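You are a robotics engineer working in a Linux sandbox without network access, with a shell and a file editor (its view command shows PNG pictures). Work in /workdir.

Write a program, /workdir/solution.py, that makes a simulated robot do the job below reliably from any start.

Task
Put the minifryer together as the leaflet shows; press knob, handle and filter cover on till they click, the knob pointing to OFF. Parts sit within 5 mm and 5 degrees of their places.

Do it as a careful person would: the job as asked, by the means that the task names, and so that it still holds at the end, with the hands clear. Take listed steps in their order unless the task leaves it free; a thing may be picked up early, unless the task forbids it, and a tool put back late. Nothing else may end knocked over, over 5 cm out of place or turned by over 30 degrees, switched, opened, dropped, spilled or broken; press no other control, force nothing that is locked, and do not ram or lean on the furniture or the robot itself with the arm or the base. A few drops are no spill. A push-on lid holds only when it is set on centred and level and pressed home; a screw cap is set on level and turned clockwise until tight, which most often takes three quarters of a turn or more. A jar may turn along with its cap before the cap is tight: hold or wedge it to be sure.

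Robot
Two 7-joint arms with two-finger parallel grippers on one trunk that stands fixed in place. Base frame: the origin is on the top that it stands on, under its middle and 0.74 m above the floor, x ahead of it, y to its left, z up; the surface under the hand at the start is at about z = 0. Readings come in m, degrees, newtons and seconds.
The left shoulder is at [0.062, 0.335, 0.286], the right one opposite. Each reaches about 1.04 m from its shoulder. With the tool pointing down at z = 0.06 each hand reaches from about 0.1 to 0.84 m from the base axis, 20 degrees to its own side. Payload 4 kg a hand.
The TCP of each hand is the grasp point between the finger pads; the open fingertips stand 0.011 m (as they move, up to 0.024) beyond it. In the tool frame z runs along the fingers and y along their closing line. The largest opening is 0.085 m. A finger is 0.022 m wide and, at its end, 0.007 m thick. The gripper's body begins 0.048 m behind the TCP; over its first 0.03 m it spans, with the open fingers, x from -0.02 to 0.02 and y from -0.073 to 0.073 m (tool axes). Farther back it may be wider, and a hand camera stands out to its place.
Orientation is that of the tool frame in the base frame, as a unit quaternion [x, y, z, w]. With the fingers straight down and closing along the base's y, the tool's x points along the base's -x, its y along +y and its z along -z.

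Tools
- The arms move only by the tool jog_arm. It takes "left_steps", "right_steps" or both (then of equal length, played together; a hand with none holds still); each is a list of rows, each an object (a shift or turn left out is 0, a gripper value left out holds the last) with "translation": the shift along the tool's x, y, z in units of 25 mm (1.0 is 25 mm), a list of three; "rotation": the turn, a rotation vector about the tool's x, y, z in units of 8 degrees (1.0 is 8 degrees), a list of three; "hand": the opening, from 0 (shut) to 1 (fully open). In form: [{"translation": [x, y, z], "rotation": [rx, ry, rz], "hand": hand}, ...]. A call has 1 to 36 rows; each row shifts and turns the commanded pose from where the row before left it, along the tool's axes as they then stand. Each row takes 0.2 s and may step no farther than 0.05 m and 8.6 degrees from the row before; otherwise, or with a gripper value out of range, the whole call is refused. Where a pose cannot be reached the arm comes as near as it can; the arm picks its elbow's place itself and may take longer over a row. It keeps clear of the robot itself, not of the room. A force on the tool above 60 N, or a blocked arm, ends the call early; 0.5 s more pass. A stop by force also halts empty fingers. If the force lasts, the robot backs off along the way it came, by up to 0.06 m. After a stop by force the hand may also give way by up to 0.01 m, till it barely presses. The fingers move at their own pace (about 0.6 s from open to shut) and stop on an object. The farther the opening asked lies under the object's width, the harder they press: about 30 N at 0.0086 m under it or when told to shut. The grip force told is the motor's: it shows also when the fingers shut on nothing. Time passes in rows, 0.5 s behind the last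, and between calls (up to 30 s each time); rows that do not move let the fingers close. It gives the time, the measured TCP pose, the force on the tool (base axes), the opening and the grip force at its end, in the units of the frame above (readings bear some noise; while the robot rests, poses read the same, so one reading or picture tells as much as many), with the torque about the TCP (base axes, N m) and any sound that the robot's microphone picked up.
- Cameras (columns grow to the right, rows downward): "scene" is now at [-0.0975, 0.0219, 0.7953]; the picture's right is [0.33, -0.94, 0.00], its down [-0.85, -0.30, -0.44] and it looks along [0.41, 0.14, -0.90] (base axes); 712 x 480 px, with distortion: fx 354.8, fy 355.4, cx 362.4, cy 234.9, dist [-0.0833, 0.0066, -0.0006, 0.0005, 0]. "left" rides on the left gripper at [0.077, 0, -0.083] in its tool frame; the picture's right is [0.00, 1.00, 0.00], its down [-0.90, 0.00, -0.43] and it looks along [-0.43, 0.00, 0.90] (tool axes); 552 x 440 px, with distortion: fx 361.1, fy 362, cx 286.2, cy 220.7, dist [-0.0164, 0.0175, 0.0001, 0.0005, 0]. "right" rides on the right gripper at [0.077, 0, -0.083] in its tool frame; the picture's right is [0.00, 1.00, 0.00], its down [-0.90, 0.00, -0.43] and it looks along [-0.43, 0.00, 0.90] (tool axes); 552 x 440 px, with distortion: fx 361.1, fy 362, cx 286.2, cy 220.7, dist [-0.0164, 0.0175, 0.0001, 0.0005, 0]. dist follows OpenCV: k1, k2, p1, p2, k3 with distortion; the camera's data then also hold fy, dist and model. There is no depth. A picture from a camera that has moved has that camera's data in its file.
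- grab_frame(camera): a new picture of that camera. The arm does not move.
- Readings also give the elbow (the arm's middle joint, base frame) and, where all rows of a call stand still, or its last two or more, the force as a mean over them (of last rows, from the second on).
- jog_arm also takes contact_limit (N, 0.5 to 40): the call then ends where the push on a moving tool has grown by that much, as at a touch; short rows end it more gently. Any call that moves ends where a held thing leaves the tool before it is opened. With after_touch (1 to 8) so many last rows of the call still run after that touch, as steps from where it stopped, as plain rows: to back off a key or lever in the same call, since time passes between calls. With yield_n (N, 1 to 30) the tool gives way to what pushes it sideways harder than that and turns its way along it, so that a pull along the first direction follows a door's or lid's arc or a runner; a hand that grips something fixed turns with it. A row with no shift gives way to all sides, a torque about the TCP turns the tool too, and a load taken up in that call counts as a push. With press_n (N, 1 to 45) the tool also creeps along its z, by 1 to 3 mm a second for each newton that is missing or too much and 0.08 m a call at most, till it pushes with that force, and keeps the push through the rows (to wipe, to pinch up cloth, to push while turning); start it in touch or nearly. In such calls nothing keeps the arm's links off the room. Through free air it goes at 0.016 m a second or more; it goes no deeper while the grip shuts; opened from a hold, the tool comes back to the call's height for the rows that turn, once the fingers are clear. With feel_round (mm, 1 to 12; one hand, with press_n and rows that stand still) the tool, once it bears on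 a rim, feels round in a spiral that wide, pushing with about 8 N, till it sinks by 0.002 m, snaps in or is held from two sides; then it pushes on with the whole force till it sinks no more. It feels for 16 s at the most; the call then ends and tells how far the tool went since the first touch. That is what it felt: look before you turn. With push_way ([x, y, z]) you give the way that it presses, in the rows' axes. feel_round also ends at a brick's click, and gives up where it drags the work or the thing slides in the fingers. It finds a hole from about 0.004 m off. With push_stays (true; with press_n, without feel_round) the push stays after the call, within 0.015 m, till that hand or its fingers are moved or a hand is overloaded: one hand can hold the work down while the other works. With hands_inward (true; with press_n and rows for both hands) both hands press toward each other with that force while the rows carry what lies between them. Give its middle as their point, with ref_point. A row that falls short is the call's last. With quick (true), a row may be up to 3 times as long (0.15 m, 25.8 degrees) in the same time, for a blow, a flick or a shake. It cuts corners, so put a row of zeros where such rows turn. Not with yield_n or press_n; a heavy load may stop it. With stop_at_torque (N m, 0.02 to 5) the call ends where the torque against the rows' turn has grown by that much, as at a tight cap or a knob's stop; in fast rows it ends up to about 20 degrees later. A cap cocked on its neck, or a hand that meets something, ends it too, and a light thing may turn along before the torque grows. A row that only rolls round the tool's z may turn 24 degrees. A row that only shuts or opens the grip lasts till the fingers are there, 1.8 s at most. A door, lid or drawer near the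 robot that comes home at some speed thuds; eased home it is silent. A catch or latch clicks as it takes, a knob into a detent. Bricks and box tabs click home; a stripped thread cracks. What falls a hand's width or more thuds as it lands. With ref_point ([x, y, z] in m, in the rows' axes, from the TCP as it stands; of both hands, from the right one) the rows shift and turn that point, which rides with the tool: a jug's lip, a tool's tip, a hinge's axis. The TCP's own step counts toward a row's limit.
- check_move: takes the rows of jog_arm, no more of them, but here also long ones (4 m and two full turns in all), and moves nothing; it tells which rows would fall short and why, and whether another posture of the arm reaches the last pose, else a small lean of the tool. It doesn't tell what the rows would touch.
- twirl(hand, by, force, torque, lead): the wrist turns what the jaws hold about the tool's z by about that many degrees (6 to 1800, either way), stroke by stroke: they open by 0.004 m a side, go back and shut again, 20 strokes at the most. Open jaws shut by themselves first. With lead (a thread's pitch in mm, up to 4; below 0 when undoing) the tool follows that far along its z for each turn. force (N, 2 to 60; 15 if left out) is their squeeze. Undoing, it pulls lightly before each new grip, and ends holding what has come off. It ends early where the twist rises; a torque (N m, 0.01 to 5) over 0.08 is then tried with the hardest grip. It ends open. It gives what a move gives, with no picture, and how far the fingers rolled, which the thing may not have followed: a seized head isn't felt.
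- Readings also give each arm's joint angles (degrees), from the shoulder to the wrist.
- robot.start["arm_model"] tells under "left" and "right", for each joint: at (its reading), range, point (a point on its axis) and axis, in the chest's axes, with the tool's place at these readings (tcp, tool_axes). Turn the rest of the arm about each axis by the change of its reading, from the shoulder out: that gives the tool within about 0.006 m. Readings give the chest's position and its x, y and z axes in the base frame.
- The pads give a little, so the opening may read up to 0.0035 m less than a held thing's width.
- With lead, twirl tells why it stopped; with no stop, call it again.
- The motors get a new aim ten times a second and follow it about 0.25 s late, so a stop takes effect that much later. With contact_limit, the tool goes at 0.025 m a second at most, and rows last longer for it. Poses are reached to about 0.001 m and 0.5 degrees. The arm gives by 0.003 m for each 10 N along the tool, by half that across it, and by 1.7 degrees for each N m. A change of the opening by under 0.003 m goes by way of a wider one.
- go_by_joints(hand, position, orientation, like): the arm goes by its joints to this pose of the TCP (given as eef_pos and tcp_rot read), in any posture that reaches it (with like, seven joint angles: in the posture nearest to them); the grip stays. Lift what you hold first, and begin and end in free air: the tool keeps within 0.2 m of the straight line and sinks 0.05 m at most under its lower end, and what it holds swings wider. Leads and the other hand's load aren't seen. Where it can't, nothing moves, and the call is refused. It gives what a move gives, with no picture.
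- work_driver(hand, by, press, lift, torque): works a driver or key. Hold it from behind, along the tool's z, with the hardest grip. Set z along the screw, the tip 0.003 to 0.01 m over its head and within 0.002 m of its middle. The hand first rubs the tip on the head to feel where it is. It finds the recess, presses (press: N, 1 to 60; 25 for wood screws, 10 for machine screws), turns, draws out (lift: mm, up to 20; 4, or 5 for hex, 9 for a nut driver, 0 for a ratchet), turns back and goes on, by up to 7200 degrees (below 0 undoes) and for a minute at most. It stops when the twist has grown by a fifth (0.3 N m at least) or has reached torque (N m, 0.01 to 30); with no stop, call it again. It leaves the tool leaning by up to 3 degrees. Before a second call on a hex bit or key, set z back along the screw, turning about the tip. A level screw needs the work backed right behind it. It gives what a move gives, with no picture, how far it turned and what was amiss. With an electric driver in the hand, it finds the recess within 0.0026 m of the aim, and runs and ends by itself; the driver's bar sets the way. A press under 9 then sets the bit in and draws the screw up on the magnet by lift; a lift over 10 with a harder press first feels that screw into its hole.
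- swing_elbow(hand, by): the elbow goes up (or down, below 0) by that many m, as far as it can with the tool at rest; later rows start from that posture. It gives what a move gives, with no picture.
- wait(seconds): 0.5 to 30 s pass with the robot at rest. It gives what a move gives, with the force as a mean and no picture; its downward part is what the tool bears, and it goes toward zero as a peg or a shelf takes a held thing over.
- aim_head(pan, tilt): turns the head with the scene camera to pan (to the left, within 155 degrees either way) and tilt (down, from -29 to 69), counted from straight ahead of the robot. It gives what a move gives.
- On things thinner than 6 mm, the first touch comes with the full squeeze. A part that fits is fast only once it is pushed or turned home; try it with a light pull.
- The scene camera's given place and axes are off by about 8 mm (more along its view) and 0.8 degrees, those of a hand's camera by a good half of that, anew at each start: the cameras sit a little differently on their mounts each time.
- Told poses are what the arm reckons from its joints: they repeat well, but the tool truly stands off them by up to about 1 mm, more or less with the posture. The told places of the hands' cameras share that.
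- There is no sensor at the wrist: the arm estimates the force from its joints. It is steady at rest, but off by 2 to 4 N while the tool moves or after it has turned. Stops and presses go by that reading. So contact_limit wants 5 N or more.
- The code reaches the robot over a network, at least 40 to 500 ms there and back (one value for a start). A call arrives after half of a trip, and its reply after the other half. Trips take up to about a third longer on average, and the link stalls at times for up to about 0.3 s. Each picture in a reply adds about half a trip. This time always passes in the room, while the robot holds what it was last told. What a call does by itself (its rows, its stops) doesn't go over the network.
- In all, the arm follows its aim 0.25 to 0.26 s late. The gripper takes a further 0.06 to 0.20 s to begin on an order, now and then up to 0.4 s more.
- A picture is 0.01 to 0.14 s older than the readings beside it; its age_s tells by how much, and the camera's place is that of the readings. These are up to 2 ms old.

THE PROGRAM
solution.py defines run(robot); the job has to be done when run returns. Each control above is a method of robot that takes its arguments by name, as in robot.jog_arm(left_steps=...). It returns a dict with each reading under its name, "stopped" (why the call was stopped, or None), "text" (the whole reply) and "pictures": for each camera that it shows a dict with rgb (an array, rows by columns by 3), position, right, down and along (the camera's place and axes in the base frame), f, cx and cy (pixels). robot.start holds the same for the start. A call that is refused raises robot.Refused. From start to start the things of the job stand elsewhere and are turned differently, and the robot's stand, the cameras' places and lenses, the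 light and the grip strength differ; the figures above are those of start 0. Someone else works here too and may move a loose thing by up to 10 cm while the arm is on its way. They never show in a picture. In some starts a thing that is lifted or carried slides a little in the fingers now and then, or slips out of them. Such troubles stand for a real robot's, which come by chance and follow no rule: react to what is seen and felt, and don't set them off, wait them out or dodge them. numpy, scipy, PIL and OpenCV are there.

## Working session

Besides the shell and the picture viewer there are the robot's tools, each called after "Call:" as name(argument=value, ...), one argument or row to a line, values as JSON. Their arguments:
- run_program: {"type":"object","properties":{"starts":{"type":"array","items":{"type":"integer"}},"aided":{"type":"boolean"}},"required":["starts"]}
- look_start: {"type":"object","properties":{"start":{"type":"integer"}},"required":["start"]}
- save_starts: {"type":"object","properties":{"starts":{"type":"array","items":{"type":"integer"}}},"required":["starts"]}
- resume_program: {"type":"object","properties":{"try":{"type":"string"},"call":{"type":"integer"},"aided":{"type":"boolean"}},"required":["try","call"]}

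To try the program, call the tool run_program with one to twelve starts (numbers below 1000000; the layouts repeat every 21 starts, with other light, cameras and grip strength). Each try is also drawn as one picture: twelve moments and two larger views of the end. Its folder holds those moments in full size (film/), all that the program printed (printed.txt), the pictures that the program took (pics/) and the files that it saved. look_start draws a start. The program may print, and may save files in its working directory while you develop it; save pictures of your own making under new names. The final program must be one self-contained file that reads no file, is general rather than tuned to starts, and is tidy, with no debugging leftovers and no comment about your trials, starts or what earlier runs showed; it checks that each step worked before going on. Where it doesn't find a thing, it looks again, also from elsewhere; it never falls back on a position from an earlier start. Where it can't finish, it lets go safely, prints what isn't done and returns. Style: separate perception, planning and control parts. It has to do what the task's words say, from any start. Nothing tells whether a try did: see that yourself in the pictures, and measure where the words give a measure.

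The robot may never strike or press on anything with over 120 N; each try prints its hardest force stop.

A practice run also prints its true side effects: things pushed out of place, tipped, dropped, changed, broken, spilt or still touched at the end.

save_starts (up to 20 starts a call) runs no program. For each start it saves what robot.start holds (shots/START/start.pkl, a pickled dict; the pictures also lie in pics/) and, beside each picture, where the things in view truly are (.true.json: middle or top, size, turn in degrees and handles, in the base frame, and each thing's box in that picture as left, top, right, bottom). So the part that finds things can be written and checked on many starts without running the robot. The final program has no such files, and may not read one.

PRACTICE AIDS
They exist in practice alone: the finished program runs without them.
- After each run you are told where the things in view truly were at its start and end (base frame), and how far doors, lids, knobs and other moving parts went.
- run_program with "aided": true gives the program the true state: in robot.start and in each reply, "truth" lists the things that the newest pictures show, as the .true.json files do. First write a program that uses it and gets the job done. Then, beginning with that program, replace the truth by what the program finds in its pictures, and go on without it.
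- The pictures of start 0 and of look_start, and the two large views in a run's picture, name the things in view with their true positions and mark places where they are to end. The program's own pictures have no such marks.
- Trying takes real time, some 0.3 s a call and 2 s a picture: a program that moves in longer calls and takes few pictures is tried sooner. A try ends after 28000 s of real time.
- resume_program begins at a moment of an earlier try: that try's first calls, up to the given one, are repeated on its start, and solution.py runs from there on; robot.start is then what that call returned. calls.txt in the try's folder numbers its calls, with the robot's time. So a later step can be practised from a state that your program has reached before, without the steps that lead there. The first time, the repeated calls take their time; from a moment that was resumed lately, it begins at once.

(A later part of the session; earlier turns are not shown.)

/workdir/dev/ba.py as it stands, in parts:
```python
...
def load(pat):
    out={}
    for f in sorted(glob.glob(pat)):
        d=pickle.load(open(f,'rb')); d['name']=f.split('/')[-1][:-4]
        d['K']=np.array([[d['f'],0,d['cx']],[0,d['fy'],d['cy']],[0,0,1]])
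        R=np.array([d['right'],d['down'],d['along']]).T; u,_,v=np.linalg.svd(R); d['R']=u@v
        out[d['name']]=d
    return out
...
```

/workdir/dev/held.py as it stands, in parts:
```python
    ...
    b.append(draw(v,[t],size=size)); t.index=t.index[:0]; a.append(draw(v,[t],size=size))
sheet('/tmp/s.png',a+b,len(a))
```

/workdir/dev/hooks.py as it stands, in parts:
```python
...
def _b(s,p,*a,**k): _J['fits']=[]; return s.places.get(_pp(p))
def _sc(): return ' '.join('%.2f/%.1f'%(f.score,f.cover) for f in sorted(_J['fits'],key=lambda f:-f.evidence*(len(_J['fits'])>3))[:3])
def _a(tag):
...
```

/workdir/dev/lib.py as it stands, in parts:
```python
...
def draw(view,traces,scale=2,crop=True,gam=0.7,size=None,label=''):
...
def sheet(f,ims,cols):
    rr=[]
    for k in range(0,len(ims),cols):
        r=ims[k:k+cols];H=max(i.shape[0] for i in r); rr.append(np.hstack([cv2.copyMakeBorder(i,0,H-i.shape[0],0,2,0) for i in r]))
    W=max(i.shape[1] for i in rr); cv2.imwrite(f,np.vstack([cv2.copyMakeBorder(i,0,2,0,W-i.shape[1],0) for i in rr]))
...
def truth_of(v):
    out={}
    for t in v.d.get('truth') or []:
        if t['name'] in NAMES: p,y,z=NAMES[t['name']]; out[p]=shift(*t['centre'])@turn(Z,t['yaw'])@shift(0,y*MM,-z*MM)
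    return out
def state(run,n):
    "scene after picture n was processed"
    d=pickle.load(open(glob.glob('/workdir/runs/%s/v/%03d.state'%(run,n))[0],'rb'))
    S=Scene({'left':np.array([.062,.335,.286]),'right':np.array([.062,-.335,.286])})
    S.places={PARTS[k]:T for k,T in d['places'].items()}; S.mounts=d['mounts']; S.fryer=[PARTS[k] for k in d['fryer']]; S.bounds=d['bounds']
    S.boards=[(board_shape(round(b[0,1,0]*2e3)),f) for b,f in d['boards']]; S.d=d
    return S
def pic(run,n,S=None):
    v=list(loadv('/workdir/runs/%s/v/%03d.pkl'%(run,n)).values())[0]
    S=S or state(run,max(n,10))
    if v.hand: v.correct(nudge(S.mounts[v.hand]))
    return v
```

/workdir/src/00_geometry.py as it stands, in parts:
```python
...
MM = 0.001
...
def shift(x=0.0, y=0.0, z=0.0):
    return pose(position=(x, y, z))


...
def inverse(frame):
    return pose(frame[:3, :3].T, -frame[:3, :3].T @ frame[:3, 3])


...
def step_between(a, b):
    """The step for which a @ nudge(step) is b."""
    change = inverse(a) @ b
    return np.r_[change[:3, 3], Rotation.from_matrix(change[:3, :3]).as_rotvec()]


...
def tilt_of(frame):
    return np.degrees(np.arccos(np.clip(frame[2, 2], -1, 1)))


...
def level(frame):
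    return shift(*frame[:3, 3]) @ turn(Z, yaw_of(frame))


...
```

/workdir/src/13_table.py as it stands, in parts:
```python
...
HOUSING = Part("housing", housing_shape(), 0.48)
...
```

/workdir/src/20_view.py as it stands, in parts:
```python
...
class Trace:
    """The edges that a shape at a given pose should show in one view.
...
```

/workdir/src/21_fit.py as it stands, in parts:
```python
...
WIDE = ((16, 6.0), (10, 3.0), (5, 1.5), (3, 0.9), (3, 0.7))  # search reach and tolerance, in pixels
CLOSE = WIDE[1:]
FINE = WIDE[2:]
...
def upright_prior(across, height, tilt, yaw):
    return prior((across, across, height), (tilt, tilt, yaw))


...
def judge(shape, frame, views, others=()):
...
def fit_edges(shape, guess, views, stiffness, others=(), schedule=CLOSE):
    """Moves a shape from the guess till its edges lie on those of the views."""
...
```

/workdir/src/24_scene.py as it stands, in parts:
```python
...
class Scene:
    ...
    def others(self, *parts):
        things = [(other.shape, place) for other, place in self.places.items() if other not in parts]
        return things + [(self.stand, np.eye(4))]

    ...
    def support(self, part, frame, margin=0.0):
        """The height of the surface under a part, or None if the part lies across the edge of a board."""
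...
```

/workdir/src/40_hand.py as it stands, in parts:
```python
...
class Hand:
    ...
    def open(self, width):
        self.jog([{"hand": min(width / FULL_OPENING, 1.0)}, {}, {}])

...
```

```bash
cd /workdir && cat src/13_table.py src/23_find.py; head -40 runs/027_start95/log.txt | cut -c1-200
```

```text
RIM = np.array([78.5, 0, 99]) * MM  # the middle of the pan's flange on one side


@dataclass(eq=False, repr=False)
class Grip:
    """Tool poses in a part's frame: as the part is taken, as it hangs in the fingers, as it is left."""
    take: np.ndarray
    hold: np.ndarray
    leave: np.ndarray
    width: float
    cost: float
    play: float = 6 * MM  # between each open finger and the part
    seats: bool = True  # whether it is fit for putting the part on its seat, or only for moving it


def pinch(point, yaw, width, lean):
    """The tool pose with the lowest corner of the fingertips at the height of the point.

    At yaw 0 the fingers close along y; the hand leans about that line.
    """
    tips = np.array(point) * MM + 11 * MM * abs(np.sin(np.radians(lean))) * Z
    return shift(*tips) @ turn(Z, yaw) @ turn(Y, lean) @ shift(z=fingertip(width * MM)) @ turn(Y, 180)


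def pinches(point, yaw, width, cost=0, seat_lean=30):
    """The grips on two parallel faces of a part, from either side and at several leans."""
    return [Grip(*[pinch(point, yaw + side, width, lean)] * 3, width * MM, cost + (lean / 17) ** 2,
                 seats=abs(lean) <= seat_lean) for side in (0, 180) for lean in range(-50, 51, 10)]


def rim_grips():
    """The pan is held by its flange, and hangs from it till its wall rests on the outer fingertip.

    A deep grip hooks the flange over the outer pad. It needs less slant, but does not fit into the housing.
    """
    grips = []
    for side, yaw, lean in itertools.product((0, 180), (90, -90), (0, -15, 15)):
        rim, fingers = turn(Z, side) @ shift(*RIM), pinch((0, 0, -30), yaw, 10.7, lean)
        tools = [rim @ turn(Y, slant) @ fingers for slant in (17, 18.5, 0)]
        grips.append(Grip(*tools, 10.7 * MM, abs(lean) / 5, play=12 * MM))
    for side, yaw, slant in itertools.product((0, 90, 180, 270), (90, -90), (8, 0)):
        rim, fingers = turn(Z, side) @ shift(*RIM) @ shift(5 * MM * bool(side % 180)), pinch((0, 0, -50), yaw, 8, 0)
        tools = [rim @ turn(Y, angle) @ fingers for angle in (slant, 8, 8)]
        grips.append(Grip(*tools, 8 * MM, (8 - slant) / 8, play=12 * MM, seats=False))
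    return grips


@dataclass(eq=False, repr=False)
class Part:
    name: str
    shape: Shape
    threshold: float  # the score at which it counts as seen
    host: "Part" = None  # what it is put on
    seat: np.ndarray = None  # its place in the host's frame
    grips: list = ()  # for when it stands upright
    holds: list = ()  # for when it lies anyhow: a point between two faces, their normal and their distance
    rests: tuple = ()  # the turns round x and y in which it may lie after a fall, besides upright
    floor: float = None  # the height of a level face that fallen parts may come to lie on
    entry: float = 0.0  # how far above its seat it first meets the host
    drop: float = 0.0  # how far above its seat the fingers are stopped, and let go
    shy: float = 0.0  # how far in front of its seat it comes down, to pass the control head
    slack: float = np.inf  # off its seat by more than this, it is shifted to the middle
    twins: tuple = (0,)  # the turns that leave it the same
    lookalike: int = 90  # turned by multiples of this, it may be mistaken for itself
    clicks: bool = False
    rolls: bool = False  # whether it could roll off the table after a long fall


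HOUSING = Part("housing", housing_shape(), 0.48)
PAN = Part("pan", pan_shape(), 0.5, HOUSING, shift(z=21 * MM),
           grips=rim_grips(),
           holds=[((side * 78.5, 0, 78), X, 10.7) for side in (-1, 1)] + [((0, side * 83.5, 78), Y, 10.7) for side in (-1, 1)],
           rests=((84, 0), (0, 84)), floor=3 * MM, entry=103 * MM, slack=1.6 * MM, twins=(0, 180))
HEAD = Part("control head", head_shape(), 0.5, HOUSING, shift(0, 113 * MM, 28 * MM),
            grips=pinches((0, 0, 113), 0, 46),
            holds=[((x, 0, z), Y, 46) for x in (-15, 0, 15) for z in (90, 118)] + [((0, 0, 50), X, 58)],
            rests=((-90, 0), (0, 90), (0, -90)), entry=94 * MM, slack=3.2 * MM)
KNOB = Part("knob", knob_shape(), 0.45, HEAD, shift(z=146.5 * MM),
            grips=pinches((0, 0, 11.5), 0, 12),
            holds=[((0, 0, 5), apply(turn(Z, yaw), X), 32) for yaw in range(0, 180, 30)],
            rests=((180, 0), (135, 0), (-135, 0), (90, 0), (-90, 0), (0, 95), (0, -95)),
            entry=8 * MM, lookalike=20, clicks=True, rolls=True)
BASKET = Part("basket", basket_shape(), 0.5, HOUSING, shift(0, -4.5 * MM, 35 * MM),
              grips=pinches((0, -77, 82), 90, 22, seat_lean=10),
              holds=[((0, y, 89), X, 22) for y in (-77, -108)],
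              rests=((-90, 0), (0, 90), (0, -90), (166, 0)), floor=2 * MM, entry=87 * MM, drop=4 * MM)
HANDLE = Part("handle", handle_shape(), 0.62, BASKET, shift(0, -108 * MM, 91.5 * MM),
              grips=pinches((0, -3, 3), 90, 26) + pinches((0, -36, 3), 90, 26, seat_lean=-1)
              + pinches((0, -70, 3), 90, 26, cost=1, seat_lean=-1),
              holds=[((0, y, 9), *faces) for y in (-3, -36, -70) for faces in ((X, 26), (Z, 18))],
              rests=((0, 180), (0, 90), (0, -90)), entry=12 * MM, slack=2.8 * MM, clicks=True)
LID = Part("lid", lid_shape(), 0.6, HOUSING, shift(z=114 * MM),
           grips=pinches((0, -8, 31), 0, 16),
           holds=[((0, -8, 39), Y, 16)],
           floor=26 * MM, entry=8 * MM, shy=6 * MM, slack=2.5 * MM)
FILTER = Part("filter", filter_shape(), 0.55, LID, shift(0, 52 * MM, 26 * MM),
              grips=pinches((0, 0, 3), 90, 57, seat_lean=20) + pinches((0, 0, 3), 0, 37, cost=2, seat_lean=20),
              holds=[((0, 0, 4.3), X, 57), ((-15, 0, 4.3), Y, 37), ((15, 0, 4.3), Y, 37)],
              entry=10 * MM, drop=6.5 * MM, twins=(0, 180))
COVER = Part("filter cover", cover_shape(), 0.66, LID, shift(0, 52 * MM, 26 * MM),
             grips=pinches((0, 0, 3), 90, 72),
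             holds=[((0, 0, 6.5), X, 72)] + [((x, 0, 6.5), Y, 52) for x in (-20, 0, 20)],
             rests=((180, 0), (90, 0), (0, 90)), entry=10 * MM, twins=(0, 180), clicks=True)

STEPS = PAN, HEAD, KNOB, BASKET, HANDLE, LID, FILTER, COVER
PLAINEST_FIRST = LID, HOUSING, PAN, HEAD, BASKET, COVER, HANDLE, KNOB, FILTER


TABLE = np.array([[-0.03, -0.8, 0.004], [0.72, 0.85, 0.004]])  # two corners of the area where things are looked for
BINS = 12  # edge directions told apart


def edge_map(view, keep, height, corner, size, cell):
    """For each direction, a plan of where the view shows such an edge, taken to lie at this height."""
    _, *rays, quality = (values[keep] for values in view.edges)
    eye, rays = view.pose[:3, 3], [ray @ view.pose[:3, :3].T for ray in rays]
    here, ahead = (eye[:2] + ray[:, :2] * (height - eye[2]) / np.minimum(ray[:, 2:], -1e-3) for ray in rays)
    cells = np.round((here - corner) / cell).astype(int)
    inside = np.all((cells >= 0) & (cells < size), axis=1)
    direction = np.arctan2(*(ahead - here)[inside].T[::-1]) / np.pi * BINS
    maps = np.zeros((BINS, *size), np.uint8)
    for rounding in (np.floor, np.ceil):
        maps[(rounding(direction).astype(int) % BINS, *cells[inside].T)] = 100 * quality[inside]
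    maps = np.array([cv2.dilate(layer, None) for layer in maps])
    maps = np.array([np.maximum(layer, cv2.dilate(layer, None) // 2) for layer in maps], np.int16)
    clutter = maps.sum(axis=0, dtype=np.int16) // BINS
    return np.concatenate([maps - clutter, [np.minimum(clutter, 60) - 40]])


def propose(shape, view, others, rest, floor, count=3):
    """The poses, resting so on that floor, at which the shape's upper edges agree best with one view."""
    cell = 4 * MM if np.ptp(shape.bounds, axis=0).max() > 0.12 else 2 * MM
    resting, outline, directions = shape.top_view(rest)
    points, ground = np.concatenate([outline, apply(resting, shape.mesh)]), floor[0, 2]
    heights = np.round(points[:, 2] / (2 * cell)) * 2 * cell + ground
    pad = int(np.linalg.norm(points[:, :2], axis=1).max() / cell) + 2
    grid = np.stack(np.meshgrid(*(np.arange(*ends, 0.02) for ends in floor.T[:2]), [heights.mean()]), -1).reshape(-1, 3)
    seen = grid[view.sees(grid) & (np.linalg.norm(grid - view.pose[:3, 3], axis=1) < 0.8), :2]
    if not len(seen):
        return []
    covered = 255 - view.free
    for other, place in others:
        tops = apply(place, box_corners(other.boxes))[..., 2].max(axis=1)
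        covered |= view.silhouette(other.boxes[tops > ground + 3 * MM], place)
    covered = cv2.dilate(covered, None, iterations=2)
    if np.mean(shape.edges["look"] == RED) > 0.5:
        covered |= ~view.red
    keep = covered.T[tuple(view.edges[0].T)] == 0
    corner = seen.min(axis=0) - 0.02
    rows, columns = size = ((np.ptp(seen, axis=0) + 0.04) / cell).astype(int)
    maps = {z: edge_map(view, keep, z, corner - pad * cell, size + 2 * pad, cell) for z in set(heights)}
    best, best_yaw = np.zeros(size, np.int16), np.zeros(size, np.float32)
    for yaw in np.linspace(0, 360, 3 * pad + 8, endpoint=False):
        offsets = np.round(apply(turn(Z, yaw), points)[:, :2] / cell).astype(int) + pad
        layers = list(np.round((directions + yaw) / 180 * BINS).astype(int) % BINS) + [BINS] * len(shape.mesh)
        total = np.zeros(size, np.int16)
        for (x, y), layer, z in zip(offsets, layers, heights):
            total += maps[z][layer, x:x + rows, y:y + columns]
        best_yaw[total > best] = yaw
        best = np.maximum(best, total)
    found = []
    for _ in range(count):
        x, y = np.unravel_index(best.argmax(), size)
        frame = shift(*(corner + cell * np.array([x, y])), ground) @ turn(Z, best_yaw[x, y]) @ resting
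        found.append(Fit(frame, best[x, y] / 100 / len(outline), 1))
        best[max(x - 8, 0):x + 9, max(y - 8, 0):y + 9] = 0
    return found


def candidates(shape, views, others, stiffness, rest=(0, 0), floor=TABLE):
    """Fits of the shape, resting about so on that floor, wherever the views suggest it."""
    proposals = [fit for view in views for fit in propose(shape, view, others, rest, floor)]
    proposals.sort(key=lambda fit: -fit.score)
    return [fit_edges(shape, proposal.frame, views, stiffness, others) for proposal in proposals[:10]]


def find(shape, views, others, stiffness=upright_prior(4, 4, 5, 5)):
    """The best fit of a shape that stands on the table."""
    return best_of(candidates(shape, views, others, stiffness))


def orient(shape, frame, views, others, step, roll=0):
    """The best fit among the shape's turns round its middle, which may look much alike."""
    middle = shift(*shape.bounds.mean(axis=0))
    guesses = [frame @ middle @ turn(Y, roll) @ turn(Z, yaw) @ inverse(middle) for yaw in range(0, 360, step)]
    return best_fit(shape, guesses, views, upright_prior(3, 3, 5, 10), others)


  88.7   v10 accept lid False   err(0.6 1.7 1.2 yaw 0.1 tilt 0.2/0)
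  88.7   v10 accept housing False   err(0.1 4.4 3.3 yaw 0.0 tilt 3.2/0)
  88.7   v10 accept pan False   err(-0.2 -0.6 4.0 yaw 0.6 tilt 0.2/0)
  88.7   v10 accept control head False   err(1.0 1.9 3.0 yaw 0.3 tilt 0.4/0)
  88.7   v10 accept basket False   err(-0.7 0.6 7.2 yaw -0.3 tilt 1.5/0)
  88.7   v10 accept filter cover False   err(-0.0 0.5 0.1 yaw -0.2 tilt 10.4/11)
  88.7   v10 accept handle False   err(1.0 0.3 2.7 yaw 0.0 tilt 1.1/0)
  88.7   v10 accept knob False   err(1.1 1.1 2.8 yaw -1.3 tilt 1.9/0)
  88.7   v10 accept filter False   err(-1.7 -0.2 -2.4 yaw -0.2 tilt 0.2/0)
  88.7 PLAN pan right grip 9 lean 17 cost 0.2 seat
 127.0   v11 track pan True 0.88/1.0 (0.9 -1.1 -0.4 | 0.0 -0.0 -0.0) err(0.4 1.0 0.6 yaw 0.5 tilt 0.2/0)
 130.3     #37 r jog_arm {'hand': 35} z 214.6 w 34.3 F [-2.9, 3.8, -4.4] G 0.1  
 132.5   v12 track pan True 0.85/0.7 (-0.3 -0.3 -0.0 | -0.2 -0.2 -0.1) err(0.8 0.9 0.6 yaw 0.4 tilt 0.4/0)
 137.0     #41 r jog_arm {'contact_limit': 8} z 102.8 w 34.3 F [-0.2, -2.5, 1.3] G 0.1  
 138.1   v13 track pan True 0.76/0.3 (1.2 -1.3 -0.6 | -0.5 -0.4 -0.2) err(0.9 2.0 0.1 yaw 0.2 tilt 0.9/0)
 140.0     #44 r jog_arm {'hand': 0} z 103.1 w 10.9 F [-0.2, -2.3, 1.4] G 40.7  
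 145.4   v14 held pan 0.70/0.3 0.72/0.3 (0.9 -1.2 0.3 | -0.7 -0.4 -0.1) w 10.9 err(0.6 1.7 -0.8 yaw -0.3 tilt 1.5/1)
 153.3   v15 held pan 0.64/0.3 0.62/0.3 (0.2 -0.1 -0.1 | -0.1 -0.1 0.1) w 10.9 err(-1.4 0.2 -1.7 yaw -0.3 tilt 0.2/0)
 153.3   v15 track_fryer housing True 0.56/0.4 0.57/0.4 (0.0 0.0 0.0 | 0.0 0.0 0.0) err(0.2 3.8 0.1 yaw 0.1 tilt 2.2/0)
 156.4   v16 held pan 0.64/0.3 0.64/0.3 (0.0 0.1 -0.3 | 0.1 0.1 -0.0) w 10.9 err(-0.7 0.4 -2.0 yaw 0.2 tilt 0.0/1)
 156.4   v16 track_fryer housing True 0.56/0.4 0.56/0.4 (0.0 0.0 0.0 | 0.0 0.0 0.0) err(0.2 3.8 0.1 yaw 0.1 tilt 2.2/0)
 159.1   v17 held pan 0.63/0.3 0.64/0.3 (0.1 -0.0 -0.2 | -0.0 -0.0 0.0) w 10.9 err(-0.8 -0.0 -1.7 yaw 0.2 tilt 0.0/1)
 159.1   v17 track_fryer housing True 0.56/0.3 0.55/0.3 (0.0 0.0 0.0 | 0.0 0.0 0.0) err(0.2 3.8 0.1 yaw 0.1 tilt 2.2/0)
 164.7     #58 r jog_arm {'contact_limit': 8} z 153.9 w 10.9 F [-1.4, 1.3, -3.7] G 41.1  
 170.4     #61 r jog_arm {'contact_limit': 12} z 119.8 w 10.9 F [-1.5, -2.0, 6.4] G 40.5  
 172.4     #62 r jog_arm {'hand': 35} z 120.3 w 34.7 F [-1.9, -1.3, 0.4] G 0.1  
 176.5     #65 r jog_arm {'hand': 85} z 214.4 w 85.0 F [-0.8, -0.7, -1.0] G 0.1  
 187.8   v20 track_fryer housing True 0.57/0.8 0.62/0.8 (-3.2 -0.1 -0.2 | -0.1 -0.3 0.6) err(0.8 1.3 0.1 yaw 0.7 tilt 1.9/0)
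 187.8   v20 track_seated pan True 0.84/2.4 0.84/2.4 0.84/2.4 (-3.8 -0.3 -3.6 | -0.3 1.1 -0.1) err(-0.4 1.5 0.4 yaw 0.1 tilt 0.2/0)
 187.8   v20 track_fryer housing True 0.68/0.7 0.68/0.7 (-1.7 -0.3 0.1 | 0.0 -0.1 -0.7) err(0.3 3.0 0.2 yaw 0.0 tilt 1.8/0)
 187.8   v20 track_seated pan True 0.84/2.4 0.84/2.4 0.84/2.4 (0.0 0.0 0.0 | 0.0 -0.0 0.0) err(-0.4 1.5 0.4 yaw 0.1 tilt 0.2/0)
 187.8 DONE pan (0.0 0.8 0.2 | -0.2 -0.0 0.1) TRUE(-3 2 -0 yaw 0 tilt 0)
 187.8 PLAN control head right grip 16 lean 0 cost 0.1 seat
 195.2   v21 track control head True 0.77/1.0 (-0.1 -1.2 -0.1 | 0.3 0.1 -0.2) err(1.1 0.3 1.1 yaw 0.1 tilt 0.2/0)
 198.4     #79 r jog_arm {'hand': 58} z 213.4 w 58.1 F [-1.7, 1.0, -3.3] G 0.0  
 200.4   v22 track control head True 0.76/1.0 (0.6 1.0 -0.3 | 0.4 -0.2 0.1) err(1.6 0.7 0.2 yaw 0.2 tilt 0.3/0)
 205.1     #83 r jog_arm {'contact_limit': 8} z 143.7 w 58.1 F [-0.4, 1.0, -1.0] G 0.1  
 206.2   v23 track control head True 0.75/0.8 (-0.4 -0.1 -0.0 | -0.0 0.1 0.0) err(1.3 0.7 0.2 yaw 0.3 tilt 0.2/0)
 208.1     #86 r jog_arm {'hand': 0} z 143.9 w 45.9 F [-1.2, 1.1, -0.4] G 41.1  
 212.7   v24 held control head 0.77/0.8 0.77/0.8 (0.0 0.1 0.1 | 0.2 0.0 -0.3) w 45.9 err(1.4 1.1 -0.3 yaw 0.3 tilt 0.4/0)
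```

```bash
cd /workdir && cat dev/lib.py dev/ev.py dev/sub.py; cat src/20_view.py
```

```text
import glob,pickle,sys,os,re,time
def source(maxn='99'):
    return ''.join(open(f).read() for f in sorted(glob.glob('/workdir/src/*.py')) if os.path.basename(f)[:2]<=maxn)
for _f in sorted(glob.glob('/workdir/src/*.py')): exec(compile(open(_f).read(),_f,'exec'))
np.set_printoptions(suppress=True,linewidth=200)
def loadv(pat):
    out={}
    for f in sorted(glob.glob(pat)):
        d=pickle.load(open(f,'rb')); v=View(d,d['hand'] if d['hand']!='scene' else None,d['width'] or 0); v.name=f.split('/')[-1][:-4]; v.d={k:x for k,x in d.items() if k!='rgb'}; out[v.name]=v
    return out
def draw(view,traces,scale=2,crop=True,gam=0.7,size=None,label=''):
    im=(255*(view.rgb[:,:,::-1]/255)**gam).astype('u1')
    px=np.concatenate([t.pixels for t in traces]) if traces else np.zeros((0,2))
    lo=np.array([0,0]);hi=np.array(im.shape[1::-1])
    if crop and len(px): lo=np.maximum(px.min(0)-15,0).astype(int);hi=np.minimum(px.max(0)+15,hi).astype(int)
    if size: scale=size/max(hi-lo)
    im=cv2.resize(im[lo[1]:hi[1],lo[0]:hi[0]],None,fx=scale,fy=scale,interpolation=cv2.INTER_CUBIC)
    for t in traces:
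        if not len(t.index): continue
        o,w=match(*t.search(3),np.zeros(len(t.index)),0.8)
        for p,k in zip(t.pixels,w):
            cv2.circle(im,tuple(np.round(((p-lo+.5)*scale-.5)*8).astype(int).tolist()),8,(0,255,0) if k>.5 else (255,0,255),-1,cv2.LINE_AA,3)
    if view.hand: im=im[::-1,::-1].copy()
    cv2.putText(im,label or getattr(view,'name',''),(2,11),0,.4,(0,255,255))
    return im
def sheet(f,ims,cols):
    rr=[]
    for k in range(0,len(ims),cols):
        r=ims[k:k+cols];H=max(i.shape[0] for i in r); rr.append(np.hstack([cv2.copyMakeBorder(i,0,H-i.shape[0],0,2,0) for i in r]))
    W=max(i.shape[1] for i in rr); cv2.imwrite(f,np.vstack([cv2.copyMakeBorder(i,0,2,0,W-i.shape[1],0) for i in rr]))
def ortho(view,T,ax,c,u,v,s=3,gam=0.6,g=10):
    U,W=np.meshgrid(np.arange(u[0],u[1],1/s),np.arange(v[1],v[0],-1/s))
    P=np.zeros(U.shape+(3,)); a,b=[i for i in range(3) if i!=ax]; P[...,a]=U;P[...,b]=W;P[...,ax]=c
    im=cv2.remap((255*(view.rgb[:,:,::-1]/255)**gam).astype('u1'),view.project(apply(T,P*MM))[0].astype('f4'),None,cv2.INTER_CUBIC)
    ov=im.copy()
    for k in range(-300,300,g):
        cv2.line(ov,(int((k-u[0])*s),0),(int((k-u[0])*s),9999),(0,255,0),1); cv2.line(ov,(0,int((v[1]-k)*s)),(9999,int((v[1]-k)*s)),(0,255,0),1)
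    im=cv2.addWeighted(im,.75,ov,.25,0)
    for k in range(-300,300,2*g):
        cv2.putText(im,str(k),(int((k-u[0])*s)+1,10),0,.35,(0,0,255)); cv2.putText(im,str(k),(0,int((v[1]-k)*s)-1),0,.35,(0,0,255))
    return im
def zoom(view,p,half,s,gam=.7):
    c=view.project(np.array(p))[0]; M=np.array([[-s,0,s*(c[0]+half)],[0,-s,s*(c[1]+half)]])
    return cv2.warpAffine((255*(view.rgb[:,:,::-1]/255)**gam).astype('u1'),M,(int(2*half*s),)*2,flags=cv2.INTER_CUBIC)
PARTS={p.name:p for p in PLAINEST_FIRST}
NAMES={'minifryer housing':(HOUSING,-4.5,62),'oil pan':(PAN,0,50),'control head':(HEAD,76.5,77),'small fry basket':(BASKET,28.5,52),'minifryer lid':(LID,0,26),'grease filter':(FILTER,0,4.5),'heat knob':(KNOB,0,11),'basket handle':(HANDLE,36.5,9),'filter cover':(COVER,0,6.5)}
def truth_of(v):
    out={}
    for t in v.d.get('truth') or []:
        if t['name'] in NAMES: p,y,z=NAMES[t['name']]; out[p]=shift(*t['centre'])@turn(Z,t['yaw'])@shift(0,y*MM,-z*MM)
    return out
def state(run,n):
    "scene after picture n was processed"
    d=pickle.load(open(glob.glob('/workdir/runs/%s/v/%03d.state'%(run,n))[0],'rb'))
    S=Scene({'left':np.array([.062,.335,.286]),'right':np.array([.062,-.335,.286])})
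    S.places={PARTS[k]:T for k,T in d['places'].items()}; S.mounts=d['mounts']; S.fryer=[PARTS[k] for k in d['fryer']]; S.bounds=d['bounds']
    S.boards=[(board_shape(round(b[0,1,0]*2e3)),f) for b,f in d['boards']]; S.d=d
    return S
def pic(run,n,S=None):
    v=list(loadv('/workdir/runs/%s/v/%03d.pkl'%(run,n)).values())[0]
    S=S or state(run,max(n,10))
    if v.hand: v.correct(nudge(S.mounts[v.hand]))
    return v
# ev.py runglob : compact event list per start
import sys,glob,re
for f in sorted(glob.glob('/workdir/runs/%s/log.txt'%sys.argv[1])):
    out=[]
    for l in open(f):
        t=l[:6].strip()
        if m:=re.search(r'PLAN (.*) (l|r)\w+ grip (\S+) lean (\S+) cost (\S+) (\w+)',l): out.append('| %s %s%s/%s c%s%s'%(m[1].split()[-1],m[2].upper(),m[3],m[4],m[5],'' if m[6]=='seat' else ' '+m[6]))
        elif 'PLAN' in l: out.append('| '+l[12:].strip())
        elif m:=re.search(r'v(\d+) held .*?\((.*?)\|(.*?)\)',l):
            a=[abs(float(x)) for x in (m[2]+m[3]).split()]
            if max(a)>2.5: out.append('v%s slid %.0f/%.0f'%(m[1],max(a[:3]),max(a[3:])))
        elif 'SETBACK' in l: out.append('%s !%s!'%(t,'SLIP' if 'left the tool' in l else l[15:75].strip()))
        elif 'CENTRE' in l: out.append('ctr')
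        elif 'feel_round' in l: out.append('feel'+('+' if 'snap' in l else ''))
        elif 'Error' in l: out.append(l.strip()[:100])
        elif 'END' in l:
            v=[[abs(float(x)) for x in re.findall(r'-?\d+',s)] for s in re.findall(r'TRUE\((.*?)\)',l)]
            if v: out.append('=> worst %.1f mm %d deg'%(max((a[0]**2+a[1]**2+a[2]**2)**.5 for a in v),max(max(a[3:]) for a in v)))
    print(f.split('/')[-2][9:],' '.join(out))
def sub(f,a,b):
    f='/workdir/'+(f if '/' in f else __import__('glob').glob('/workdir/src/%s*'%f)[0][9:]); s=open(f).read(); assert s.count(a)>=1,(f,a); open(f,'w').write(s.replace(a,b))
def between(f,a,b,new):
    "replace from a up to (not including) b"
    f='/workdir/'+(f if '/' in f else __import__('glob').glob('/workdir/src/%s*'%f)[0][9:]); s=open(f).read(); i=s.index(a); j=s.index(b,i+1) if b else len(s); open(f,'w').write(s[:i]+new+s[j:])
# ======================================================================
# Perception
# ======================================================================

# Rows: brightness, redness and blueness from red, green and blue.
CHANNELS = np.float32([[0.3, 0.5, 0.2], [0.8, -0.6, -0.2], [-0.4, -0.2, 0.6]])
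BLOOM = 0.7  # how much the bright side of a blurred edge spills over the dark one


class View:
    """A picture with its camera's pose, its lens and its gradients."""

    def __init__(self, picture, hand, opening):
        self.rgb = np.ascontiguousarray(picture["rgb"], np.uint8)
        self.hand, self.opening = hand, opening
        self.focal = np.array([picture["f"], picture.get("fy", picture["f"])])
        self.centre = np.array([picture["cx"], picture["cy"]])
        self.distortion = np.array(picture.get("dist", np.zeros(5)), float)
        axes = np.array([picture["right"], picture["down"], picture["along"]]).T
        self.told = pose(Rotation.from_matrix(axes).as_matrix(), picture["position"])
        self.tool = self.told @ inverse(CAMERA_MOUNT)
        self.colours = cv2.GaussianBlur(self.rgb.astype(np.float32) @ CHANNELS.T, (0, 0), 0.7)
        self.slopes = [cv2.Scharr(self.colours, -1, *order, scale=1 / 32) for order in ((1, 0), (0, 1))]
        self.grain = max(0.25, float(np.median(np.abs(self.slopes[0][..., 0]))))
        self.correct(np.eye(4))

    def correct(self, mount_error):
        """Takes the camera's true seat into account and masks out the hand's own fingers."""
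        self.pose = self.told @ mount_error
        fingers = self.silhouette(gripper_boxes(self.opening)[:FINGER_BOXES], self.tool)
        self.free = cv2.erode(255 - fingers, np.ones((7, 7), np.uint8), borderValue=0)

    def unmasked(self):
        """This view with nothing masked out, and the fingers as a (shape, pose) pair that may hide things."""
        view, fingers = copy(self), Shape(0)
        view.free = cv2.erode(np.full_like(self.free, 255), np.ones((7, 7), np.uint8), borderValue=0)
        for corners in gripper_boxes(self.opening + 3 * MM)[:FINGER_BOXES]:
            fingers.box(*corners.T / MM)
        return view, (fingers, self.tool)

    def silhouette(self, boxes, frame):
        mask = np.zeros(self.rgb.shape[:2], np.uint8)
        for pixels, depth in zip(*self.project(apply(frame, box_corners(boxes)))):
            if depth.min() > 0.005:
                cv2.fillConvexPoly(mask, cv2.convexHull(np.round(pixels).astype(np.int32)), 255)
        return mask

    @cached_property
    def red(self):
        """A mask of the pixels on or beside something red."""
        red, green, blue = cv2.split(cv2.GaussianBlur(self.rgb.astype(np.float32), (0, 0), 1))
        mask = np.minimum(red - 2 * green + blue, red - blue) > 0.18 * (red + 30)
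        return cv2.dilate(np.uint8(255 * mask), None, iterations=2)

    @cached_property
    def edges(self):
        """The pixels on edges, their rays, the rays one pixel on along each edge, and their qualities."""
        strongest = np.argmax(self.slopes[0] ** 2 + self.slopes[1] ** 2, axis=2)[..., None]
        dx, dy = (np.take_along_axis(slope, strongest, axis=2)[..., 0] for slope in self.slopes)
        floor = 2 * self.grain + 0.01 * self.colours[..., 0]
        rows, columns = np.nonzero(cv2.Canny(*(np.int16(100 * d / floor) for d in (dx, dy)), 60, 120, L2gradient=True))
        pixels, along = np.c_[columns, rows], np.c_[dy[rows, columns], -dx[rows, columns]]
        quality = dot(along, along) / (dot(along, along) + floor[rows, columns] ** 2)
        return pixels, self.rays(pixels), self.rays(pixels + unit(along)), quality

    def project(self, points):
        """The pixels and depths of points given in the base frame."""
        local = (points - self.pose[:3, 3]) @ self.pose[:3, :3]
        flat = local[..., :2] / np.maximum(local[..., 2:], 1e-3)
        x, y = flat[..., 0], flat[..., 1]
        k1, k2, p1, p2, _ = self.distortion
        r2 = np.minimum(x * x + y * y, 2.0)
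        radial = 1 + k1 * r2 + k2 * r2 * r2
        near = r2 < 2.0
        bent = np.stack([x * radial + near * (2 * p1 * x * y + p2 * (r2 + 2 * x * x)),
                         y * radial + near * (2 * p2 * x * y + p1 * (r2 + 2 * y * y))], axis=-1)
        return bent * self.focal + self.centre, local[..., 2]

    def rays(self, pixels):
        """The directions of pixels in the camera's frame."""
        lens = np.array([[self.focal[0], 0, self.centre[0]], [0, self.focal[1], self.centre[1]], [0, 0, 1]])
        flat = cv2.undistortPoints(np.array(pixels, float).reshape(-1, 1, 2), lens, self.distortion)[:, 0]
        return np.c_[flat, np.ones(len(flat))]

    def sees(self, points):
        pixels, depth = self.project(points)
        return (sample(self.free, pixels) == 255) & (depth > 0.02)


def sample(image, pixels):
    """The image's values at an array of pixels; zero outside it."""
    grid = np.clip(pixels, -9, 30000).astype(np.float32)
    if grid.size == 0:
        return np.zeros(pixels.shape[:-1] + image.shape[2:], image.dtype)
    values = cv2.remap(image, grid if grid.ndim == 3 else grid[None], None, cv2.INTER_LINEAR)
    return values.reshape(pixels.shape[:-1] + image.shape[2:])


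class Trace:
    """The edges that a shape at a given pose should show in one view.

    others lists the (shape, pose) pairs that may hide it.
    """

    def __init__(self, view, shape, frame, others=()):
        self.view = view
        eye = apply(inverse(frame), view.pose[:3, 3])
        points, outward, look, shows = shape.contours(eye)
        index = np.flatnonzero(shows)
        hidden = rays_blocked(eye, points[index], shape.boxes) & shape.opaque
        hidden &= shape.edges["owner"][index, None] != np.arange(len(shape.boxes))
        index = index[~hidden.any(axis=1)]
        self.unhidden = len(index)
        index = index[view.sees(apply(frame, points[index]))]
        for other, place in others:
            into = inverse(place) @ frame
            ends = apply(into, eye), apply(into, points[index])
            halo = span(other.halo)[:, None]
            if rays_blocked(*ends, other.bounds[None] + halo).any():
                index = index[~rays_blocked(*ends, other.boxes[other.opaque] + halo).any(axis=1)]
        self.index, self.points, self.look = index, points[index], look[index]
        kind = shape.edges["kind"][index]
        self.glossy = np.where((kind == OUTLINE) & (self.look == DARK), 0.4, 0.0)  # black may outshine its ground
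        self.weight = np.where(kind == WIRE, 0.25, 1.0)  # highlights blur a wire's edges
        self.pixels = view.project(apply(frame, self.points))[0]
        moved = view.project(apply(frame, self.points[:, None] + 1e-5 * np.eye(3)))[0]
        flow = (moved - self.pixels[:, None]) / 1e-5
        along = np.einsum("nij,ni->nj", flow, shape.edges["tangent"][index])
        self.normals = unit(along[:, ::-1] * (1, -1))
        self.normals[dot(np.einsum("nij,ni->nj", flow, outward[index]), self.normals) < 0] *= -1
        push = np.einsum("nij,nj->ni", flow, self.normals)
        self.jacobian = np.c_[push, np.cross(self.points, push)]
        self.slack = np.hypot(0.95, 0.4 * MM * np.linalg.norm(push, axis=1))  # pixels

    def search(self, reach, keep=4):
        """The offsets (pixels) and qualities (0 to 1) of the best matching edges across each sample."""
        offsets = np.arange(-reach - 1, reach + 2, 1.0)
        pixels = self.pixels[:, None] + offsets[:, None] * self.normals[:, None]
        slope_x, slope_y = (sample(slope, pixels) for slope in self.view.slopes)
        nx, ny = self.normals.T[:, :, None, None]
        across, along = slope_x * nx + slope_y * ny, slope_y * nx - slope_x * ny
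        look = self.look[:, None]
        strength = np.choose(look, [np.linalg.norm(across, axis=2), across[..., 0], -across[..., 0],
                                    -across[..., 1], across[..., 1]])
        strength = np.maximum(strength, -self.glossy[:, None] * strength)
        skew = np.choose(look, [np.linalg.norm(along, axis=2)] + 2 * [along[..., 0]] + 2 * [along[..., 1]])
        before, peak, after = strength[:, :-2], strength[:, 1:-1], strength[:, 2:]
        valid = (peak > before) & (peak >= after) & (peak > 2.5 * self.view.grain)
        valid &= (np.abs(skew[:, 1:-1]) < 0.6 * peak) & (sample(self.view.free, pixels[:, 1:-1]) == 255)
        valid &= (look != RED) | (sample(self.view.red, pixels[:, 1:-1]) > 0)
        light = sample(self.view.colours, pixels)[..., 0]
        profile = np.log(np.maximum(strength, 0.1))
        bend = np.minimum(np.diff(profile, 2), -0.15)
        profile += BLOOM * np.log(light + 14)
        place = offsets[1:-1] + np.clip(0.5 * (profile[:, :-2] - profile[:, 2:]) / bend, -1.5, 1.5)
        peak = np.where(valid, peak, 0)
        floor = 2 * self.view.grain + 0.01 * light[:, 1:-1]
        quality = peak ** 2 / (peak ** 2 + floor ** 2) * np.sqrt(peak / (peak.max(axis=1, keepdims=True) + 1e-6))
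        best = np.argsort(-quality, axis=1)[:, :keep]
        return np.take_along_axis(place, best, axis=1), np.take_along_axis(quality, best, axis=1)


def match(places, qualities, expected, blur):
    """For each sample, the likeliest edge offset near the expected one, and the trust in it."""
    weights = qualities * np.exp(-0.5 * ((places - expected[:, None]) / blur) ** 2)
    total = weights.sum(axis=1)
    return dot(weights, places) / (total + 1e-9), total / (total + 0.15)
```

```bash
cd /workdir/dev && cat > tmp.py <<'E'
from lib import *
import json
# true tilt/height of housing in all saved starts
for f in sorted(glob.glob('/workdir/shots/*/pics/*scene*.true.json'))[:40]:
    d=json.load(open(f)); d=d if isinstance(d,list) else d.get('things',d)
    print([ (t['tilt'],t['centre'][2]) for t in d if t['name']=='minifryer housing'],end=' ')
print()
for run in sorted(glob.glob('/workdir/runs/02[2-7]_*')):
    r=run.split('/')[-1]
    try: S=state(r,10)
    except Exception: continue
    H=S.places[HOUSING]
    last=sorted(glob.glob(run+'/v/*.state'))[-1]; E=state(r,int(last[-9:-6])).places[HOUSING]
    print(r,'tilt %.1f z %.1f'%(tilt_of(H),H[2,3]*1e3),'support',S.support(HOUSING,H,-MM),len(S.boards),' end tilt %.1f z %.1f'%(tilt_of(E),E[2,3]*1e3))
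E
python tmp.py
```

```text
[(0, 0.062)] [(0, 0.062)] [(0, 0.062)] [(0, 0.062)] [(0, 0.062)] [(0, 0.062)] [(0, 0.062)] [(0, 0.062)] [(0, 0.062)] [(0, 0.062)] [(0, 0.062)] [(0, 0.062)] [(0, 0.062)] [(0, 0.062)] [(0, 0.062)] [(0, 0.062)] [(0, 0.062)] [(0, 0.062)] [(0, 0.062)] [(0, 0.062)] [(0, 0.062)] [(0, 0.062)] [(0, 0.062)] [(0, 0.062)] [(0, 0.062)] [(0, 0.062)] [(0, 0.062)] [(0, 0.062)] [(0, 0.062)] [(0, 0.062)] [(0, 0.062)] [(0, 0.062)] [(0, 0.062)] [(0, 0.062)] [(0, 0.062)] [(0, 0.062)] [(0, 0.062)] [(0, 0.062)] [(0, 0.062)] [(0, 0.062)] 
022_start86 tilt 0.5 z 0.8 support 0.0 2  end tilt 0.0 z 1.1
022_start89 tilt 0.1 z 0.6 support 0.0 2  end tilt 0.5 z 0.5
023_start83 tilt 0.8 z 0.7 support 0.0 2  end tilt 0.4 z 0.5
023_start84 tilt 0.3 z 0.4 support 0.0 2  end tilt 0.2 z 0.0
024_start42 tilt 0.3 z 0.7 support 0.0 2  end tilt 0.1 z 0.7
024_start45 tilt 0.3 z 0.6 support 0.0 2  end tilt 0.3 z 0.6
025_start45 tilt 0.3 z 0.6 support 0.0 2  end tilt 0.6 z 0.9
025_start47 tilt 0.2 z 0.9 support 0.0 2  end tilt 0.0 z 1.0
026_start85 tilt 0.3 z 0.3 support 0.0 2  end tilt 0.2 z -0.1
026_start86 tilt 0.4 z 0.8 support 0.0 2  end tilt 0.3 z 1.6
026_start87 tilt 0.4 z 0.8 support 0.0 2  end tilt 0.1 z 0.3
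026_start88 tilt 0.3 z 0.5 support 0.0 2  end tilt 0.7 z 0.9
026_start89 tilt 0.1 z 0.7 support 0.0 2  end tilt 0.5 z 0.8
026_start90 tilt 0.3 z 0.8 support 0.0 2  end tilt 0.4 z 2.0
026_start91 tilt 0.5 z 0.5 support 0.0 2  end tilt 0.6 z 1.1
026_start92 tilt 0.1 z 0.5 support 0.0 2  end tilt 0.4 z 0.5
026_start93 tilt 0.3 z 0.2 support 0.0 2  end tilt 0.3 z 2.0
026_start94 tilt 0.1 z 0.7 support 0.0 2  end tilt 0.8 z 1.2
027_start94 tilt 0.1 z 0.7 support 0.0 2  end tilt 0.6 z 0.5
027_start95 tilt 2.2 z 0.1 support 0.0 2  end tilt 2.6 z 1.6
```

```bash
cd /workdir/dev && cat > tmp.py <<'E'
from lib import *
r='027_start95'; S=state(r,10); V=[pic(r,n,S) for n in range(1,11)]
T={}
for v in V: T.update(truth_of(v))
H=S.places[HOUSING]; o=S.others(HOUSING)
print({k:(v[:3]*1e3).round(1).tolist()+np.degrees(v[3:]).round(2).tolist() for k,v in S.mounts.items()})
def rep(tag,f): s=step_between(T[HOUSING],f.frame); print(tag,'%.2f/%.1f'%(f.score,f.cover),(s[:3]*1e3).round(1),np.degrees(s[3:]).round(1))
rep('now',judge(HOUSING.shape,H,V,o))
for sch,n in ((FINE,'fine'),(CLOSE,'close'),(WIDE,'wide')):
    rep('from true '+n,fit_edges(HOUSING.shape,T[HOUSING],V,upright_prior(5,.3,.2,5),o,sch))
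    rep('from level '+n,fit_edges(HOUSING.shape,level(H),V,upright_prior(5,.3,.02,5),o,sch))
    top=shift(z=0.1)
    rep('from level top '+n,fit_edges(HOUSING.shape,level(H@top)@inverse(top),V,upright_prior(5,.3,.02,5),o,sch))
ims=[]
for F in (H,T[HOUSING]):
  for v in V:
    t=Trace(v,HOUSING.shape,F,o)
    if len(t.index)>150: ims.append(draw(v,[t],size=330))
print(len(ims)); sheet('/tmp/s.png',ims,len(ims)//2)
E
python tmp.py
```

```text
{'left': [5.0, 2.1, -4.5, 0.31, -0.02, -0.27], 'right': [3.3, -2.5, 5.1, -0.1, -0.01, -0.52]}
now 0.64/4.3 [-6.1  0.6  0.1] [0.  2.2 0.1]
from true fine 0.72/4.2 [-0.8  1.1  0.4] [ 0.2 -0.3  0.2]
from level fine 0.73/4.2 [-1.2  0.8  0.4] [ 0.  -0.   0.2]
from level top fine 0.73/4.2 [-1.2  0.8  0.4] [ 0.  -0.   0.2]
from true close 0.72/4.2 [-0.8  1.1  0.4] [ 0.2 -0.3  0.2]
from level close 0.73/4.2 [-1.2  0.8  0.4] [ 0.  -0.   0.2]
from level top close 0.73/4.2 [-1.2  0.8  0.4] [ 0.  -0.   0.2]
from true wide 0.72/4.2 [-0.8  1.1  0.4] [ 0.2 -0.3  0.2]
from level wide 0.73/4.2 [-1.2  0.8  0.4] [ 0.  -0.   0.2]
from level top wide 0.73/4.2 [-1.2  0.8  0.4] [ 0.  -0.   0.2]
10
```

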